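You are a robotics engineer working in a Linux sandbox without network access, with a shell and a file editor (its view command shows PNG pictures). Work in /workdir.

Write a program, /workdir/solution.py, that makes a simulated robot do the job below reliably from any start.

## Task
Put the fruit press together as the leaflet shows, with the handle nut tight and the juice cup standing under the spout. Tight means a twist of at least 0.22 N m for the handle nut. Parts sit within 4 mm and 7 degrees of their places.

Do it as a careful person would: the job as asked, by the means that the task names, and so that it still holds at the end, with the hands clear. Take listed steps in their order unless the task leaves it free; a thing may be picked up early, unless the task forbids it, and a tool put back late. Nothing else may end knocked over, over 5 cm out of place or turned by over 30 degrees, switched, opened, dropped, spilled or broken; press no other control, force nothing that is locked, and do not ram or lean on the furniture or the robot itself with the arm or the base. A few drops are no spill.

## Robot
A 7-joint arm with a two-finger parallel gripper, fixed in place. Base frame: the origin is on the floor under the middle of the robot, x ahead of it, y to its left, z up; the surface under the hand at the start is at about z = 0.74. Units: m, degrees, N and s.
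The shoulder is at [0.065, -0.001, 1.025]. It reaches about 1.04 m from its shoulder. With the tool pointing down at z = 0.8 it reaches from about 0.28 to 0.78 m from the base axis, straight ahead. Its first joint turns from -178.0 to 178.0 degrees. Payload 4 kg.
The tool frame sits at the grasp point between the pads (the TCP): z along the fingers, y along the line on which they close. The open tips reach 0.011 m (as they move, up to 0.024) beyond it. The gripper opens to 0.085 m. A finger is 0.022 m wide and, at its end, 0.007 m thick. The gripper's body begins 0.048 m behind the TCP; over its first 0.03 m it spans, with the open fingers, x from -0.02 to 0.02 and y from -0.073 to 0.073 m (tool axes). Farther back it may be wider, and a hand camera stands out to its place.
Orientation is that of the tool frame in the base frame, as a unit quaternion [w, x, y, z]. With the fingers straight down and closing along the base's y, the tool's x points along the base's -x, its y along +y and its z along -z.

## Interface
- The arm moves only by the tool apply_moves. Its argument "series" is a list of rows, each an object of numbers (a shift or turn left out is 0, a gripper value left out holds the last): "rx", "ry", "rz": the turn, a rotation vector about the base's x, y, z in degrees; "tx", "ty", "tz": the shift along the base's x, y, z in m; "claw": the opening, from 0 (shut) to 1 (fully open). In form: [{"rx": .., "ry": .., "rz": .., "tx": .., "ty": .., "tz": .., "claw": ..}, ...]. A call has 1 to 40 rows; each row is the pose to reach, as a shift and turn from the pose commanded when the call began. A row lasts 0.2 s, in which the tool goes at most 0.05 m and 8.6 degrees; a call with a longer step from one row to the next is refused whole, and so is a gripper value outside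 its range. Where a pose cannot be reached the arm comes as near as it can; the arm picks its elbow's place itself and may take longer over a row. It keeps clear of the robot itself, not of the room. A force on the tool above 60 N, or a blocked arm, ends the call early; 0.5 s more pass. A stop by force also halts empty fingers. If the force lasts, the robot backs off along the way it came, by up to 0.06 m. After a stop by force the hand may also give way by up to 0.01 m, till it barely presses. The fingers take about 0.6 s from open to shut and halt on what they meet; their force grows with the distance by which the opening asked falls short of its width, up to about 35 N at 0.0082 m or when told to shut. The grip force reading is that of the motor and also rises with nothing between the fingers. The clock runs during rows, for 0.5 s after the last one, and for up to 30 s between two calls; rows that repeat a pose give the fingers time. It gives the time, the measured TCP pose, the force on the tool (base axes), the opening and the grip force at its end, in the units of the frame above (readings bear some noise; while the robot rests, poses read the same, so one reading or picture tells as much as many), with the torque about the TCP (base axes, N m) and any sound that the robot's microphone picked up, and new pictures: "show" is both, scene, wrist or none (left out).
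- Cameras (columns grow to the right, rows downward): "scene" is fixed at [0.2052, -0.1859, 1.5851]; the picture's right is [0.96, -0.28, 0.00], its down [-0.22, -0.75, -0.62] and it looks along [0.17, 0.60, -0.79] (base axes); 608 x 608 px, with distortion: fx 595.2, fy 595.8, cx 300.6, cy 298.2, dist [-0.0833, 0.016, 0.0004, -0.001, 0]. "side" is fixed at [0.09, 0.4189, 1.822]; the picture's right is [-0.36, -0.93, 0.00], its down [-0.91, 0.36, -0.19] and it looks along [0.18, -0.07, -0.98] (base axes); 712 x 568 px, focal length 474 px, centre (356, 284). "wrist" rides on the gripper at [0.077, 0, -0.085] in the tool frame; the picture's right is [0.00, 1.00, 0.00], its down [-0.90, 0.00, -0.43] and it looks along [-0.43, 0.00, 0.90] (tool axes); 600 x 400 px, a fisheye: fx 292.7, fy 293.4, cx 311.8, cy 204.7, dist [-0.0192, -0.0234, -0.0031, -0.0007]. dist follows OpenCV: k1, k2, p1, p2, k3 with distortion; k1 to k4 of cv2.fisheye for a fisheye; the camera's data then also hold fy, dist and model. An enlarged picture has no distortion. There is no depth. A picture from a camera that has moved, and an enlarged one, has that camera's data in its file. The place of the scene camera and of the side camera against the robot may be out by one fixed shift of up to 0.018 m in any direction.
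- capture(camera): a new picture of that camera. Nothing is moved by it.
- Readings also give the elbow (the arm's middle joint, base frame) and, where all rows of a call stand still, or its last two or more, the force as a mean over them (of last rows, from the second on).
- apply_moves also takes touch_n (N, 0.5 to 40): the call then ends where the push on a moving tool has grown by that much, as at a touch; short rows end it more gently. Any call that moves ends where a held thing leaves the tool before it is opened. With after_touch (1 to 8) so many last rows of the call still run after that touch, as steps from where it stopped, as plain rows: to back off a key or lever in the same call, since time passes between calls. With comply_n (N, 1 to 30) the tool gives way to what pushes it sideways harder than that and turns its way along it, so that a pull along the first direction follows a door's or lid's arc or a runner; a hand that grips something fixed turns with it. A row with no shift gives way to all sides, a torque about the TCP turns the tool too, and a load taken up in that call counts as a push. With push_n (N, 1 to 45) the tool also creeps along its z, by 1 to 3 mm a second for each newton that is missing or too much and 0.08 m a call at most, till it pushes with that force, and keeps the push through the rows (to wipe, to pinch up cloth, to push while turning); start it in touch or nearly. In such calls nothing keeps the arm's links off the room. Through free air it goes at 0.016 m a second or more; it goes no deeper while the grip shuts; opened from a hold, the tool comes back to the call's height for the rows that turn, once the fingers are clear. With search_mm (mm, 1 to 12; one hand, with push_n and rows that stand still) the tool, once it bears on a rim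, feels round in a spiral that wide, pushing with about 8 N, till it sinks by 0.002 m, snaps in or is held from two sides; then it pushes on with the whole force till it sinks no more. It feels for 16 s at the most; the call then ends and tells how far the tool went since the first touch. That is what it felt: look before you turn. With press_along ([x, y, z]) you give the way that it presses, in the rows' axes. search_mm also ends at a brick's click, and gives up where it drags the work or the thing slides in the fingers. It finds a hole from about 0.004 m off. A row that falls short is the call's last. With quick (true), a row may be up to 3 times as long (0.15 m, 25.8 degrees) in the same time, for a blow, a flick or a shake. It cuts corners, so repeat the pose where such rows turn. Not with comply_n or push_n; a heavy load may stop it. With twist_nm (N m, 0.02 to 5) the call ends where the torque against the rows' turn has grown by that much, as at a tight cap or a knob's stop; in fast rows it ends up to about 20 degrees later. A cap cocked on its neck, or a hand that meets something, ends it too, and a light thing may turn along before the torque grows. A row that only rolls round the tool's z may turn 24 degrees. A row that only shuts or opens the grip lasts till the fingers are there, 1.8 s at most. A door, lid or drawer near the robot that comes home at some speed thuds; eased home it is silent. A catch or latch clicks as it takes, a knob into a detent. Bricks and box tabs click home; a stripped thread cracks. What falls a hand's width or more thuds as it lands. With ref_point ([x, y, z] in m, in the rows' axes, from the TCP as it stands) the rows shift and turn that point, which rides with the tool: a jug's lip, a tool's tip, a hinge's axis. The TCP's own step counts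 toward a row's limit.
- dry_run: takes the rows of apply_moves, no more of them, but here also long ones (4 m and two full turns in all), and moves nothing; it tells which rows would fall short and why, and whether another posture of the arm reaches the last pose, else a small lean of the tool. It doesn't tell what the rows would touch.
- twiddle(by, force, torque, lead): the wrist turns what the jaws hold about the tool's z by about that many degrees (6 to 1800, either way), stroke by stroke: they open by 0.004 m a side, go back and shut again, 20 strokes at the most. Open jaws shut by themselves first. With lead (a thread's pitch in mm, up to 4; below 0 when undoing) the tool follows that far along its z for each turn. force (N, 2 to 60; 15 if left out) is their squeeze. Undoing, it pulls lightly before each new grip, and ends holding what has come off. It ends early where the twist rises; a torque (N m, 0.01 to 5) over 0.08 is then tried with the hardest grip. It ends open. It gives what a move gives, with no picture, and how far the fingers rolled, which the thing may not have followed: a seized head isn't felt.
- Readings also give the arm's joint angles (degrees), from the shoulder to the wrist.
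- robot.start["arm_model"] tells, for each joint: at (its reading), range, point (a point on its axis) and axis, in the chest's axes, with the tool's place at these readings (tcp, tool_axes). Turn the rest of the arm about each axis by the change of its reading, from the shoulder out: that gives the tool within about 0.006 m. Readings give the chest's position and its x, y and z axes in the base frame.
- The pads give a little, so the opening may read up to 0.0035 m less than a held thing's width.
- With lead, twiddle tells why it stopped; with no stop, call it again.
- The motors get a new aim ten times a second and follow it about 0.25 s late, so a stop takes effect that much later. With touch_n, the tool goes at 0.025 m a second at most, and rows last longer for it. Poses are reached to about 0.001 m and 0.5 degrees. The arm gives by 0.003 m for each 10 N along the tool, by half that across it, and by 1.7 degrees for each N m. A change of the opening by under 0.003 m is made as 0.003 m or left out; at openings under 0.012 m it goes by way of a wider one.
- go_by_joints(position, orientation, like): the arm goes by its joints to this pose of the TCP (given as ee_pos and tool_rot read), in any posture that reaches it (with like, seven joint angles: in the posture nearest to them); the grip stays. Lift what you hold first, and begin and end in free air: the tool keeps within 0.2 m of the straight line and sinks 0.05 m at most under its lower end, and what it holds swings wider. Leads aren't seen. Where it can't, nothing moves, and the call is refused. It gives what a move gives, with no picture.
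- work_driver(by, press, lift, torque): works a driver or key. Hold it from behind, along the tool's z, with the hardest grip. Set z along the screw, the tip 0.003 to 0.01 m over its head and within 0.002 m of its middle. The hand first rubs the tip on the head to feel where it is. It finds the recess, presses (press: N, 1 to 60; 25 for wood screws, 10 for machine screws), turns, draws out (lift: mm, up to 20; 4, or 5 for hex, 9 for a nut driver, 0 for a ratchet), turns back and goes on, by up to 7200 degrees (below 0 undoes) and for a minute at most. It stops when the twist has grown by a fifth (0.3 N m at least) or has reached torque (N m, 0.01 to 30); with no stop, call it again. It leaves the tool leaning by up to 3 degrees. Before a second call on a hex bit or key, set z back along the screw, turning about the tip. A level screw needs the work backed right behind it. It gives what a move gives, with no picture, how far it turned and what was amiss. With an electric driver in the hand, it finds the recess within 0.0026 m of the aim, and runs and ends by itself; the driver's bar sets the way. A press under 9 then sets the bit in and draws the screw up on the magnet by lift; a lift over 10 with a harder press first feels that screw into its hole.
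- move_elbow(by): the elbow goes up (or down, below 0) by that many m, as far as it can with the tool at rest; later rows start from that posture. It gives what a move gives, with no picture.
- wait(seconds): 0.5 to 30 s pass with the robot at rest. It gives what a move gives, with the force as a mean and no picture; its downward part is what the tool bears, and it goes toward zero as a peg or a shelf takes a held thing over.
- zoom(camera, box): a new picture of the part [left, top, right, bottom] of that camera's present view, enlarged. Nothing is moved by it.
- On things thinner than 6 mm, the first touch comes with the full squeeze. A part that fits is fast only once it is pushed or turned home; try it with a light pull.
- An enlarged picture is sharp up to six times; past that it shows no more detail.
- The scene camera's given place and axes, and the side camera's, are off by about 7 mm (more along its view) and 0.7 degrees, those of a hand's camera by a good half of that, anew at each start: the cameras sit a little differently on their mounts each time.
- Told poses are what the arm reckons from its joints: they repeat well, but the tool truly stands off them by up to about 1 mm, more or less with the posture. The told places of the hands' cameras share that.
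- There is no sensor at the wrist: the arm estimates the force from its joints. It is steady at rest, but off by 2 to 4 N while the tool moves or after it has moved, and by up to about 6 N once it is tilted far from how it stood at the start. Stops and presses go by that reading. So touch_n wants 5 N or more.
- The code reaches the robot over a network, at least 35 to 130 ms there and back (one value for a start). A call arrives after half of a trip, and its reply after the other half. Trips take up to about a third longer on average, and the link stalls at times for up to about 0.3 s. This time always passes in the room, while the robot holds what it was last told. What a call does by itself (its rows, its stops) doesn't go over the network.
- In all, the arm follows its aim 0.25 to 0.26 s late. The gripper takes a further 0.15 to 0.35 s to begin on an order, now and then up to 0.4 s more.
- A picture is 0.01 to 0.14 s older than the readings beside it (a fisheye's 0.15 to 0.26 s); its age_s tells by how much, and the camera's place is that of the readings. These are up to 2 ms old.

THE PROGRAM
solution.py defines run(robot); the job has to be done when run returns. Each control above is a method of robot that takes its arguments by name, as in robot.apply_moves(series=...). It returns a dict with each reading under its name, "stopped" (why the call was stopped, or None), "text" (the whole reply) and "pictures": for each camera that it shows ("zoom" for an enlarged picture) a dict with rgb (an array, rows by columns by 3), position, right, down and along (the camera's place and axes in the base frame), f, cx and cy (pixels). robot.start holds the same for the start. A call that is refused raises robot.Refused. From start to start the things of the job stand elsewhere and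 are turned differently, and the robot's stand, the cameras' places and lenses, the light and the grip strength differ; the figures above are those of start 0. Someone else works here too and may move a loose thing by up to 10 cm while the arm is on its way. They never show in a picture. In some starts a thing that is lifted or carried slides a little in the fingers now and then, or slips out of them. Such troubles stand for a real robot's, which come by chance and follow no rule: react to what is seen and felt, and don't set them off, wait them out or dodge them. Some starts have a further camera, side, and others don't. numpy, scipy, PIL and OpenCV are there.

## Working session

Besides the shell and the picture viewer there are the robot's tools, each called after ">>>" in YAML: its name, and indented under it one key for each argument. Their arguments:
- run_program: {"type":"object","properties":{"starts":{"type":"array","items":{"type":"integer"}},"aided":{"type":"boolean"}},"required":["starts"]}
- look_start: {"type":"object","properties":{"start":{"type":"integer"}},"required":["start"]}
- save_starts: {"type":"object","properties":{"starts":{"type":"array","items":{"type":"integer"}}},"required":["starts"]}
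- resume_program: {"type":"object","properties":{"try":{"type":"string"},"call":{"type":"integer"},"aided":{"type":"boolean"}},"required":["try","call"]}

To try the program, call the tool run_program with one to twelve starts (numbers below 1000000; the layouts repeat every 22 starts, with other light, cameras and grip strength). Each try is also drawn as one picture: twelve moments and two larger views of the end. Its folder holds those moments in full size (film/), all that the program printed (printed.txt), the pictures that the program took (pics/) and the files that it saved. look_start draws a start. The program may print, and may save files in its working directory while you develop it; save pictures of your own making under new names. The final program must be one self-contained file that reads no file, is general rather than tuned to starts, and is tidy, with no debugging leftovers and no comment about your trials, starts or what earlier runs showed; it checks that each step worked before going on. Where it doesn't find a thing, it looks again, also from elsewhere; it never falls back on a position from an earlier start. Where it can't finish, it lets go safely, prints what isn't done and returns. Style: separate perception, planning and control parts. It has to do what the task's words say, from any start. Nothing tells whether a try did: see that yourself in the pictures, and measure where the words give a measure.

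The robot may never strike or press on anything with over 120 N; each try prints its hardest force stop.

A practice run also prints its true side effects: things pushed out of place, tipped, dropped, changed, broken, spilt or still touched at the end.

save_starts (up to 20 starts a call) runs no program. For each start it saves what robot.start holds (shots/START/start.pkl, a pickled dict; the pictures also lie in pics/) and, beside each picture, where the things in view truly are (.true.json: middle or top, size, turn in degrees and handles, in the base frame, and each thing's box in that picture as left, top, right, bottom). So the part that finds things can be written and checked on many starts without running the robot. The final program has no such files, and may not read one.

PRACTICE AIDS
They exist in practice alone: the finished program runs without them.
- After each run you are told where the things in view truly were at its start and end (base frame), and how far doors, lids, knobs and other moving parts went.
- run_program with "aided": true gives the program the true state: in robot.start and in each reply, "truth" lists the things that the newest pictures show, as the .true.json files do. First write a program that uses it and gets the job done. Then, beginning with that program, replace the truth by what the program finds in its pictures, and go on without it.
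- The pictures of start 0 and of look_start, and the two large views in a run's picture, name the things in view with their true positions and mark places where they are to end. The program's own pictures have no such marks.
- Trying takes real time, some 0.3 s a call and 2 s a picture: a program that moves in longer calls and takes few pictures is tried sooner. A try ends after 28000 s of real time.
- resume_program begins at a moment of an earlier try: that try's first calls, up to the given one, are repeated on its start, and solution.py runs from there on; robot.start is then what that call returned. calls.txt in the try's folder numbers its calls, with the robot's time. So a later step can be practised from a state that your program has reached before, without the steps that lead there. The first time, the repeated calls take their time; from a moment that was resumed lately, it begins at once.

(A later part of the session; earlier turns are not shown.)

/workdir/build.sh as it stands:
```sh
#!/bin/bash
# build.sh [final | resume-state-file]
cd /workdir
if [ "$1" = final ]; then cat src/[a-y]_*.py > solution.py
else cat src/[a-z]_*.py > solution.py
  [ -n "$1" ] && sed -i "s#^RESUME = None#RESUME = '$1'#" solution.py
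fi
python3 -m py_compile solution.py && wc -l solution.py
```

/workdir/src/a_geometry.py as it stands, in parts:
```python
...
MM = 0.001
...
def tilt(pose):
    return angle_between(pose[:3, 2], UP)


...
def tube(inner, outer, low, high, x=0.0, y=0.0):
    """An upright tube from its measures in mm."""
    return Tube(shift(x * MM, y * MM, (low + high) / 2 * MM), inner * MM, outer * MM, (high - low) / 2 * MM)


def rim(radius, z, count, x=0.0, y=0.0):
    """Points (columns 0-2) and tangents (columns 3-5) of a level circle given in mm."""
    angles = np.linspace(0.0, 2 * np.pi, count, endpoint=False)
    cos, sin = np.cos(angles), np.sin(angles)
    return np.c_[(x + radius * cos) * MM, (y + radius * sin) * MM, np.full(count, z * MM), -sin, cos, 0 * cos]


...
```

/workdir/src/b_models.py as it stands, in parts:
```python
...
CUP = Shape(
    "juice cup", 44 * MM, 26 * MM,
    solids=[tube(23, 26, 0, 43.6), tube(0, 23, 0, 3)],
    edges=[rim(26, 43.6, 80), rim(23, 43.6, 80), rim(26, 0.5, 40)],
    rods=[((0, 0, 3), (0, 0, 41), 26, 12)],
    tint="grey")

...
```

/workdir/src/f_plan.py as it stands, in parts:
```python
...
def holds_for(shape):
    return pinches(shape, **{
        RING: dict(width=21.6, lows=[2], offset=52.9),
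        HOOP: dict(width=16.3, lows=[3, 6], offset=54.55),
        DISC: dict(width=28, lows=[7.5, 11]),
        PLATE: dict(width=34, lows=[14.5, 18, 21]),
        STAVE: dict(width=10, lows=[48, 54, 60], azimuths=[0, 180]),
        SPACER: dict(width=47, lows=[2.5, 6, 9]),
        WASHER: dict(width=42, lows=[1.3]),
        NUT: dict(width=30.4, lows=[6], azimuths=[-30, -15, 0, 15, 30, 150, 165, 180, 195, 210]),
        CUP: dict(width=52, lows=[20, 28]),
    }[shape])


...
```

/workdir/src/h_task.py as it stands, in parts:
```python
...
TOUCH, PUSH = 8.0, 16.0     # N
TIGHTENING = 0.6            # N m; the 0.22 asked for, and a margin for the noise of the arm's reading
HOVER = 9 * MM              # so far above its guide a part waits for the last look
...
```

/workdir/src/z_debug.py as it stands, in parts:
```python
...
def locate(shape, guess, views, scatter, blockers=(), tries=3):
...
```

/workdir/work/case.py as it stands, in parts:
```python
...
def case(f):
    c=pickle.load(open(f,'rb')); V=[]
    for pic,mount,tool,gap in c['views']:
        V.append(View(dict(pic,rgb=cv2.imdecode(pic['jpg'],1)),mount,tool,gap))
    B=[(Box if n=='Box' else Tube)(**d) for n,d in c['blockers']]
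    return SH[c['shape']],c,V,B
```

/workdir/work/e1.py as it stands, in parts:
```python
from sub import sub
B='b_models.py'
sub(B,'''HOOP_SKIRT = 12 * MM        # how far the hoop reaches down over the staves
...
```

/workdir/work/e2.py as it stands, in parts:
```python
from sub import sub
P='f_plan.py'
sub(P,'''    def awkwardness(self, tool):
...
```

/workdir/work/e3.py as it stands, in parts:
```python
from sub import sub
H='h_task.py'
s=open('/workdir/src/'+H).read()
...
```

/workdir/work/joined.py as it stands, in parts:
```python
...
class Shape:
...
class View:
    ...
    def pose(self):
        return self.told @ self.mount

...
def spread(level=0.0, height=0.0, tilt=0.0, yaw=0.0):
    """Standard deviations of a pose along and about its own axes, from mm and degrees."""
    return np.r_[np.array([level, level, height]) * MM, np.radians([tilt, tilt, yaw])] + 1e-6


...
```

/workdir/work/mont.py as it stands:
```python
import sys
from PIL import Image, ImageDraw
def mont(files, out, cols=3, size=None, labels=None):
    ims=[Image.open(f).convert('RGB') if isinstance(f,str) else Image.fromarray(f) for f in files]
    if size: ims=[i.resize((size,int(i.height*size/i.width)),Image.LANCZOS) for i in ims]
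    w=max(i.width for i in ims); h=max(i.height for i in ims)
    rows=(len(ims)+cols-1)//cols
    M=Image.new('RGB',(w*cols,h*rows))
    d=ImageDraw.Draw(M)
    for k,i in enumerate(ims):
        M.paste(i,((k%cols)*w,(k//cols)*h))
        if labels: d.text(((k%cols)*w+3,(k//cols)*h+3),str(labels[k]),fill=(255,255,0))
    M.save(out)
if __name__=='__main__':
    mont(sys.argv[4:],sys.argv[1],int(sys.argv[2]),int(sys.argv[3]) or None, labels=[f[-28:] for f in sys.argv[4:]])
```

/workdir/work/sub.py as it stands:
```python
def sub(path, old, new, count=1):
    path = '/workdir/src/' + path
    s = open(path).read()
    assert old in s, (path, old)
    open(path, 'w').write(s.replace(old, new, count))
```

```bash
cd /workdir; grep -v "refit nut\|plan L" runs/018_start0/log.txt | cut -c1-230; grep "refit nut" runs/018_start0/log.txt | awk 'NR%2==0' | cut -c1-130
```

```text
[779|c373]   wound 80 False left 12.6 yaw 17 F[-0.2, 4.6, 2.6] M[-0.31, 0.32, 0.1] q[57, 28, -7, 83, 5, 69, -78] gap 30.4
[784|c377]   v001 inspect nut [295.9 425.9 930.0] y16.7 t1.0 s0.73/0.73 n162 d[0.1, -0.3, -2.6] r[0.4, 0.9, -0.3]
[784|c377]   > tighten
[802|c384]   gripped gap 30.4 force 34.4 F[0.3, 2.7, 1.3]
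[810|c386]   wound 270.0 False left 8.3 yaw 107 F[-0.9, 3.6, 1.8] M[-0.11, -0.15, 0.05] q[69, 28, 13, 86, -7, 67, -128] gap 30.4
[830|c395]   gripped gap 30.4 force 35.1 F[2.3, 1.6, -0.1]
[836|c397]   wound 180.0 False left 7.7 yaw -74 F[3.3, 2.7, 2.3] M[-0.17, 0.1, 0.19] q[67, 28, 10, 86, -5, 66, -100] gap 30.4
[855|c406]   gripped gap 30.4 force 34.7 F[2.6, 2.2, 0.5]
[861|c408]   wound 180.0 False left 6.7 yaw 106 F[5.4, 5.3, 2.2] M[-0.42, 0.22, 0.23] q[70, 28, 13, 86, -7, 66, -100] gap 30.4
[880|c417]   gripped gap 30.4 force 35.4 F[0.6, 0.8, 0.4]
[886|c419]   wound 180.0 False left 5.7 yaw -75 F[1.7, 2.9, 2.7] M[0.01, 0.1, 0.15] q[71, 29, 16, 86, -8, 66, -99] gap 30.4
[906|c428]   gripped gap 30.4 force 35.0 F[2.5, 1.2, 0.9]
[911|c430]   wound 180.0 False left 4.8 yaw 104 F[4.2, 4.4, 1.8] M[-0.36, 0.1, 0.2] q[74, 29, 21, 87, -11, 66, -97] gap 30.4
[930|c439]   gripped gap 30.4 force 34.4 F[1.6, 1.2, 0.7]
[936|c441]   wound 180.0 False left 4.1 yaw -76 F[1.1, 4.1, 2.6] M[-0.24, 0.04, 0.03] q[77, 30, 25, 86, -13, 67, -95] gap 30.4
[955|c450]   gripped gap 30.4 force 34.1 F[-0.3, 1.7, 1.3]
[961|c452]   wound 180.0 False left 3.1 yaw 104 F[2.1, 3.6, 3.2] M[-0.04, 0.01, 0.1] q[80, 30, 30, 87, -16, 67, -93] gap 30.4
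[980|c461]   gripped gap 30.4 force 34.6 F[1.8, 2.0, -0.6]
[986|c463]   wound 180.0 False left 2.1 yaw -77 F[2.8, 5.0, 2.8] M[-0.17, 0.27, 0.18] q[82, 31, 34, 87, -18, 68, -92] gap 30.4
[1006|c472]   gripped gap 30.4 force 34.4 F[2.8, 2.9, 1.3]
[1022|c474]   wound 180.0 False left 1.1 yaw 103 F[4.9, 5.3, 1.5] M[-0.5, 0.36, 0.04] q[85, 32, 38, 88, -20, 68, -91] gap 30.4
[1027|c478]   v020 inspect nut [295.9 425.8 920.8] y101.6 t0.5 s0.75/0.75 n156 d[0.6, -0.4, -0.3] r[0.4, 0.3, -1.2]
[1044|c485]   gripped gap 30.4 force 35.1 F[3.0, 4.7, 0.7]
[1059|c487]   wound 180.0 False left 0.0 yaw -78 F[4.4, 4.2, -0.6] M[-0.01, 0.05, 0.14] q[88, 33, 43, 88, -23, 68, -89] gap 30.4
[1064|c491]   v023 inspect nut [295.6 425.9 919.8] y100.1 t0.7 s0.74/0.74 n152 d[0.3, -0.3, -0.2] r[0.5, 0.4, -0.1]
[1064|c492]   ! go_by_joints {} contact_force: [1.3, 0.4, 0.5] | finger_gap: 0.0449 | joint angles: [60.9, 25.2, 0.1, 79.1, 0.0, 75.5, -109.4]
[1084|c500]   gripped gap 30.4 force 34.8 F[2.5, 1.0, 1.1]
[1099|c502]   wound 180.0 False left -0.6 yaw -80 F[4.3, 3.0, 1.8] M[-0.14, 0.32, 0.14] q[65, 29, 6, 87, -3, 64, -108] gap 30.4
[1104|c506]   v026 inspect nut [295.9 425.9 919.2] y-80.4 t0.5 s0.73/0.73 n148 d[0.5, -0.3, -0.2] r[0.3, 0.3, -0.7]
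[1120|c513]   gripped gap 30.4 force 34.8 F[2.0, 0.9, 3.6]
[1120|c514]   ! apply_moves {'twist_nm': 0.6} contact_force: [1.1, 0.5, 0.7] | finger_gap: 0.0304 | joint angles: [50.4, 30.1, -16.4, 86.3, 9.0, 64.8, -3.8] | stopped in row 28: the torque grew by the amount asked; the commanded p
[1129|c514]   wound 180.0 True left -0.9 yaw -145 F[1.1, 0.5, 0.7] M[-0.23, 0.1, -0.12] q[50, 30, -16, 86, 9, 65, -4] gap 30.4
[1134|c518]   v029 inspect nut [295.9 425.7 919.0] y-108.9 t0.8 s0.67/0.67 n148 d[0.5, 0.3, -0.1] r[-0.8, 0.0, 0.4]
[1144|c524]   gripped gap 30.4 force 34.9 F[3.4, 1.0, -0.1]
[1144|c525]   ! apply_moves {'twist_nm': 0.6} contact_force: [0.8, 1.4, 0.3] | finger_gap: 0.0304 | joint angles: [56.7, 29.3, -6.6, 86.4, 3.6, 64.6, -37.2] | stopped in row 31: the torque grew by the amount asked; the commanded p
[1154|c525]   wound 150.0 True left -0.9 yaw 176 F[0.8, 1.4, 0.3] M[-0.26, 0.11, 0.18] q[57, 29, -7, 86, 4, 65, -37] gap 30.4
[1159|c529]   v032 inspect nut [295.6 425.8 919.2] y-113.1 t1.0 s0.74/0.74 n138 d[0.4, 0.1, 0.1] r[-0.6, 0.8, 1.8]
[1161|c531]   v033 inspect nut [296.1 425.5 919.2] y-113.2 t0.7 s0.74/0.74 n150 d[0.6, -0.3, 0.1] r[-0.7, 0.2, 0.2]
[1161|c531] STEP 19 juice cup
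[1166|c533]   v034 refit cup [673.1 286.8 746.1] y-0.2 t3.2 s0.86/0.86 n198 d[-1.5, 1.1, 4.3] r[-1.8, 6.0, -0.2]
[1169|c535]   v035 refit cup [671.1 288.7 744.8] y-0.2 t2.3 s0.60/0.60 n202 d[-1.6, 0.4, -1.3] r[1.8, 0.5, -0.1]
[1174|c537]   gripped gap 51.3 force 34.5 F[0.3, 0.2, -1.2]
[1181|c540]   v036 refit_held cup [371.7 507.3 968.5] y37.5 t1.0 s0.58/0.58 n179 d[-0.7, 0.1, -0.1] r[0.6, 0.0, -0.0]
[1181|c541]   v037 refit_press base [295.4 426.0 739.1] y139.1 t0.0 s0.64/0.64 n103 d[-0.2, 0.2, -0.9] r[-0.0, -0.0, -0.1]
[1186|c543]   v038 refit_held cup [398.3 545.9 765.7] y37.1 t2.6 s0.76/0.76 n178 d[2.6, -0.7, -2.9] r[-1.2, 2.1, 0.0]
[1186|c544]   v039 refit_press base [295.2 426.1 739.0] y139.2 t0.0 s0.04/0.04 n1 d[-0.1, 0.1, -1.0] r[-0.0, -0.0, 0.1]
[1186|c544]     seen e[25.3, 6.2, 11.7] r[-0.1, -2.6, -0.0]
[1186|c544]     pre  e[25.3, 6.2, 11.7] r[-0.1, -2.6, -0.0]
[1188|c545]     post e[22.2, 5.9, -0.4] r[-0.2, -0.0, 0.2] False
[1188|c545]     pre  e[22.2, 5.9, -0.4] r[-0.2, -0.0, 0.2]
[1191|c546]     post e[-0.2, -0.7, -0.3] r[-0.2, -0.0, -0.4] False
[1191|c546]     pre  e[-0.2, -0.7, -0.3] r[-0.2, -0.0, -0.4]
[1192|c547]     post e[-0.4, -0.7, -0.2] r[-0.1, 0.2, 0.0] False
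[1198|c551]   v040 inspect cup [383.6 523.9 753.9] y37.1 t0.7 s0.87/0.87 n171 d[1.3, -1.6, -0.1] r[-0.4, -0.6, 0.0]
[796|c382]   v003 refit nut [295.8 425.9 929.8] y16.8 t1.0 s0.75/0.75 n160 d[-0.5, -0.4, -0.1] r[0.7, -0.7, 0.1]
[824|c393]   v005 refit nut [295.9 425.9 928.7] y106.1 t0.9 s0.77/0.77 n153 d[-0.2, 0.3, 0.5] r[-0.4, -0.8, 0.0]
[850|c404]   v007 refit nut [295.8 425.8 927.7] y-74.4 t1.1 s0.78/0.78 n153 d[-0.5, 0.1, 0.5] r[-0.5, -0.9, -0.1]
[875|c415]   v009 refit nut [295.8 425.7 926.7] y104.9 t0.8 s0.78/0.78 n152 d[-0.2, -0.2, 0.3] r[-0.4, -0.7, 0.1]
[900|c426]   v011 refit nut [295.8 425.9 925.8] y-75.7 t0.8 s0.76/0.76 n153 d[-0.5, 0.4, 0.2] r[-0.3, -0.8, 0.1]
[926|c437]   v013 refit nut [295.7 425.9 925.1] y104.3 t1.0 s0.77/0.77 n152 d[-0.2, 0.3, 0.3] r[-0.5, -0.8, 0.1]
[950|c448]   v015 refit nut [295.9 426.0 924.1] y-76.2 t0.8 s0.76/0.76 n152 d[-0.1, 0.4, 0.3] r[-0.3, -0.7, 0.1]
[975|c459]   v017 refit nut [296.0 425.9 923.1] y103.3 t1.1 s0.77/0.77 n152 d[-0.2, 0.5, 0.4] r[-0.6, -0.9, -0.0]
[1000|c470]   v019 refit nut [295.7 425.8 922.1] y-77.3 t1.1 s0.76/0.76 n152 d[-0.4, 0.4, 0.2] r[-0.6, -0.9, -0.1]
[1038|c483]   v022 refit nut [295.7 425.9 921.0] y101.7 t0.9 s0.76/0.76 n152 d[-0.4, 0.3, -0.1] r[-0.4, -0.8, 0.0]
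[1078|c498]   v025 refit nut [295.8 425.9 920.4] y100.3 t1.1 s0.75/0.75 n152 d[-0.3, 0.6, 0.0] r[-0.7, -0.9, -0.0]
[1115|c511]   v028 refit nut [295.7 425.7 919.4] y-80.3 t1.0 s0.75/0.75 n139 d[-0.4, 0.0, 0.3] r[-0.5, -0.8, 0.0]
[1139|c522]   v031 refit nut [295.8 425.8 919.5] y-108.9 t1.1 s0.73/0.73 n141 d[-0.3, 0.0, 0.3] r[-0.8, -0.8, 0.0]
```

View /workdir/runs/018_start0/film.png

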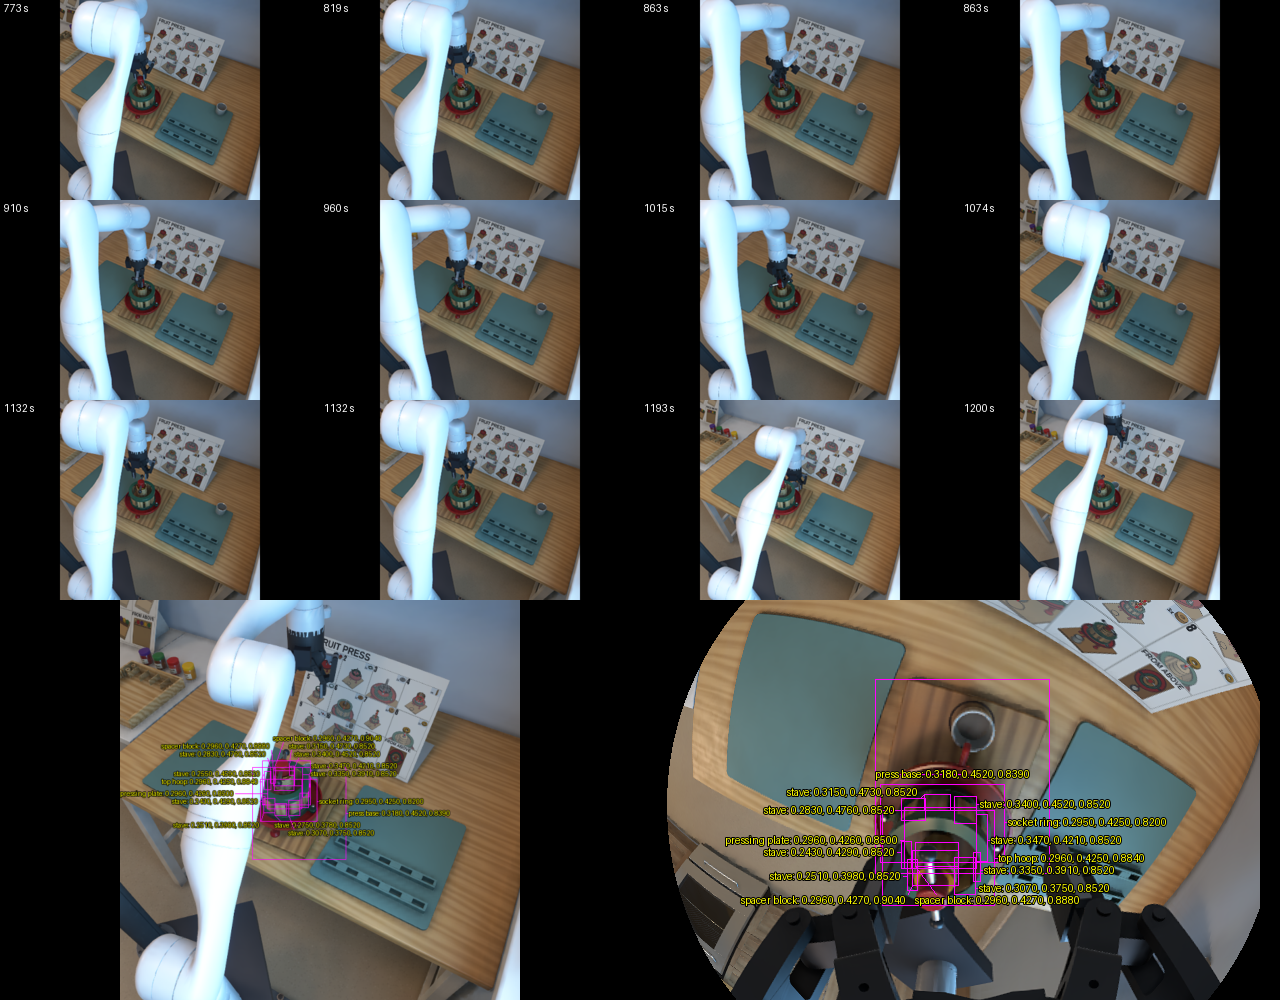

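```bash
cd /workdir/runs/018_start0/fits; python3 /workdir/work/mont.py /workdir/work/m.png 3 520 v034.jpg v035.jpg v036.jpg v038.jpg v040.jpg v032.jpg; cat /workdir/work/case.py
```

```text
from dev import *
SH={k.name:k for k in list(KIT)+[BASE]}
def case(f):
    c=pickle.load(open(f,'rb')); V=[]
    for pic,mount,tool,gap in c['views']:
        V.append(View(dict(pic,rgb=cv2.imdecode(pic['jpg'],1)),mount,tool,gap))
    B=[(Box if n=='Box' else Tube)(**d) for n,d in c['blockers']]
    return SH[c['shape']],c,V,B
```

View /workdir/work/m.png

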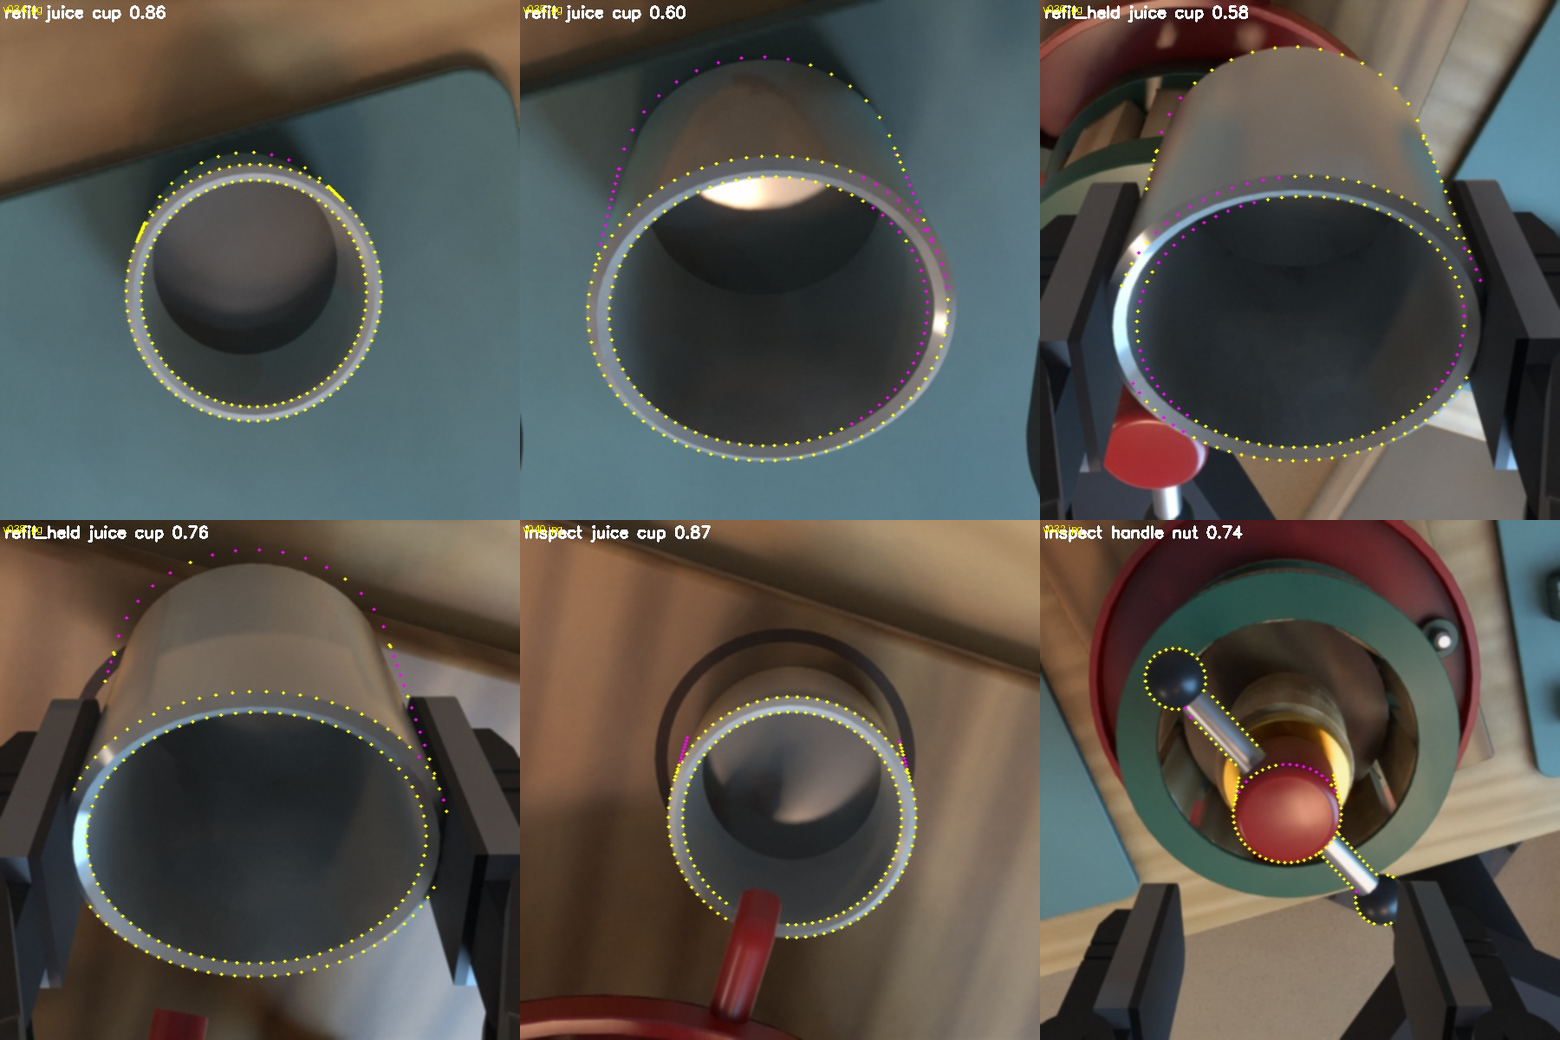

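```bash
cd /workdir/work; cat > m7.py <<'E'
from case import *
import glob
fs=sorted(glob.glob('../runs/01[18]_start*/cases/*_cup.pkl'))
C=[(f,)+case(f) for f in fs]
def cup(ro,ri,rb,h):
    return Shape('c',.044,.026,solids=[tube(ri,min(rb,ro),0,h),tube(ri,ro,h-3,h),tube(0,23,0,3)],edges=[rim(ro,h,80),rim(ri,h,80),rim(rb,0.3,60)])
for P in [(26,23,26,43.6),(26,23,25,43.6),(26,23,24,43.6),(26,23,23,43.6),(26,23.3,24,43.6),(26,22.7,24,43.6),(26,23,24,42),(26,23,24,45)]:
    s=cup(*P); o=[]
    for f,sh,c,V,B in C:
        fit=locate(s,c['fit'],V[-1:],spread(1.5,2,2,1),B,tries=2)
        o.append((fit.support,fit.pose[2,3]*1000,tilt(fit.pose)))
    o=np.array(o); print(P,o[:,0].mean().round(3),o[:,0].round(2),o[:,1].round(1),o[:,2].round(1))
print([f.split('/')[-1] for f in fs])
E
python3 m7.py
```

```text
(26, 23, 26, 43.6) 0.829 [0.86 0.78 0.76 0.78 0.81 0.95 0.85 0.8  0.8  0.92 0.85 0.81 0.75 0.76 0.94] [746.4 747.6 968.7 761.8 753.5 748.4 748.6 965.4 763.6 754.7 746.1 747.4 971.5 765.7 754. ] [3.1 0.4 0.3 0.3 0.4 0.7 0.1 0.6 0.1 2.5 3.2 0.4 2.4 2.6 0.3]
(26, 23, 25, 43.6) 0.836 [0.9  0.79 0.77 0.77 0.76 0.95 0.86 0.8  0.81 0.94 0.91 0.82 0.77 0.76 0.94] [746.8 747.5 968.6 761.9 753.8 748.8 748.5 965.4 763.6 754.  746.6 747.4 971.5 765.8 754. ] [1.6 0.4 0.3 0.4 0.2 1.  0.2 0.7 0.1 0.9 1.8 0.4 2.4 2.6 0.3]
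(26, 23, 24, 43.6) 0.881 [0.93 0.84 0.81 0.83 0.86 0.97 0.94 0.89 0.9  0.92 0.93 0.88 0.79 0.79 0.94] [747.4 747.4 968.4 761.6 753.4 748.5 748.4 965.2 763.4 754.9 747.3 747.2 971.4 765.6 754. ] [0.3 0.5 0.6 0.6 0.4 0.4 0.4 0.8 0.2 2.9 0.4 0.6 2.3 2.5 0.3]
(26, 23, 23, 43.6) 0.839 [0.82 0.82 0.8  0.82 0.79 0.82 0.87 0.85 0.83 0.94 0.83 0.82 0.81 0.83 0.94] [747.8 747.9 968.9 762.2 754.2 748.7 749.  965.9 764.2 754.  747.5 747.7 971.8 766.  754. ] [2.2 0.5 0.4 0.4 1.  2.2 0.8 0.7 0.8 1.  2.2 0.3 2.7 2.9 0.3]
(26, 23.3, 24, 43.6) 0.607 [0.52 0.58 0.69 0.68 0.56 0.57 0.55 0.62 0.6  0.71 0.51 0.61 0.66 0.67 0.57] [747.7 746.1 967.5 760.7 752.7 749.  747.9 964.  762.2 752.8 745.5 745.8 970.4 764.6 754.3] [3.4 0.9 0.3 0.3 0.8 3.6 0.6 0.6 0.4 2.4 4.2 0.3 2.4 2.6 0.4]
(26, 22.7, 24, 43.6) 0.802 [0.85 0.75 0.75 0.74 0.92 0.83 0.8  0.77 0.76 0.9  0.88 0.78 0.73 0.72 0.87] [748.1 747.5 968.6 761.7 754.8 750.  748.8 965.7 764.  755.7 748.7 747.5 972.5 765.6 755. ] [2.6 1.  1.  1.  0.8 1.1 0.7 1.1 0.7 0.7 0.6 1.1 2.6 2.1 0.9]
(26, 23, 24, 42) 0.903 [0.92 0.89 0.84 0.88 0.85 0.97 0.95 0.91 0.91 0.94 0.93 0.91 0.85 0.88 0.92] [749.1 749.2 970.3 763.5 755.1 750.1 750.2 967.  765.3 755.5 749.  749.  973.1 767.3 755.5] [0.3 0.3 0.3 0.3 0.3 0.3 0.1 0.6 0.2 1.  0.2 0.4 2.4 2.6 0.4]
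(26, 23, 24, 45) 0.865 [0.92 0.82 0.78 0.79 0.86 0.96 0.92 0.86 0.86 0.94 0.93 0.84 0.77 0.78 0.93] [746.  746.1 967.2 760.4 752.2 747.2 746.9 963.6 762.  752.6 745.9 746.  970.1 764.3 752.6] [0.4 0.4 0.3 0.4 0.2 0.4 0.6 1.  0.3 1.  0.6 0.4 2.3 2.6 0.3]
['v134_refit_cup.pkl', 'v135_refit_cup.pkl', 'v136_refit_held_cup.pkl', 'v138_refit_held_cup.pkl', 'v140_confirm_cup.pkl', 'v148_refit_cup.pkl', 'v149_refit_cup.pkl', 'v150_refit_held_cup.pkl', 'v152_refit_held_cup.pkl', 'v154_confirm_cup.pkl', 'v034_refit_cup.pkl', 'v035_refit_cup.pkl', 'v036_refit_held_cup.pkl', 'v038_refit_held_cup.pkl', 'v040_inspect_cup.pkl']
```

```bash
cd /workdir/work; python3 - <<'E'
from sub import sub
sub('b_models.py','''    "juice cup", 44 * MM, 26 * MM,
    solids=[tube(23, 26, 0, 43.6), tube(0, 23, 0, 3)],
    edges=[rim(26, 43.6, 80), rim(23, 43.6, 80), rim(26, 0.5, 40)],
    rods=[((0, 0, 3), (0, 0, 41), 26, 12)],
''','''    "juice cup", 43 * MM, 26 * MM,
    solids=[tube(23, 26, 38, 42.8), tube(23, 25, 20, 38), tube(0, 24, 0, 20)],
    edges=[rim(26, 42.8, 80), rim(22.9, 42.8, 80), rim(24, 0.3, 60)],
''')
sub('f_plan.py','CUP: dict(width=52,','CUP: dict(width=51.5,')
sub('h_task.py','TIGHTENING = 0.6 ','TIGHTENING = 0.8 ')
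E
cd ..; ./build.sh
```

```text
1843 solution.py
```

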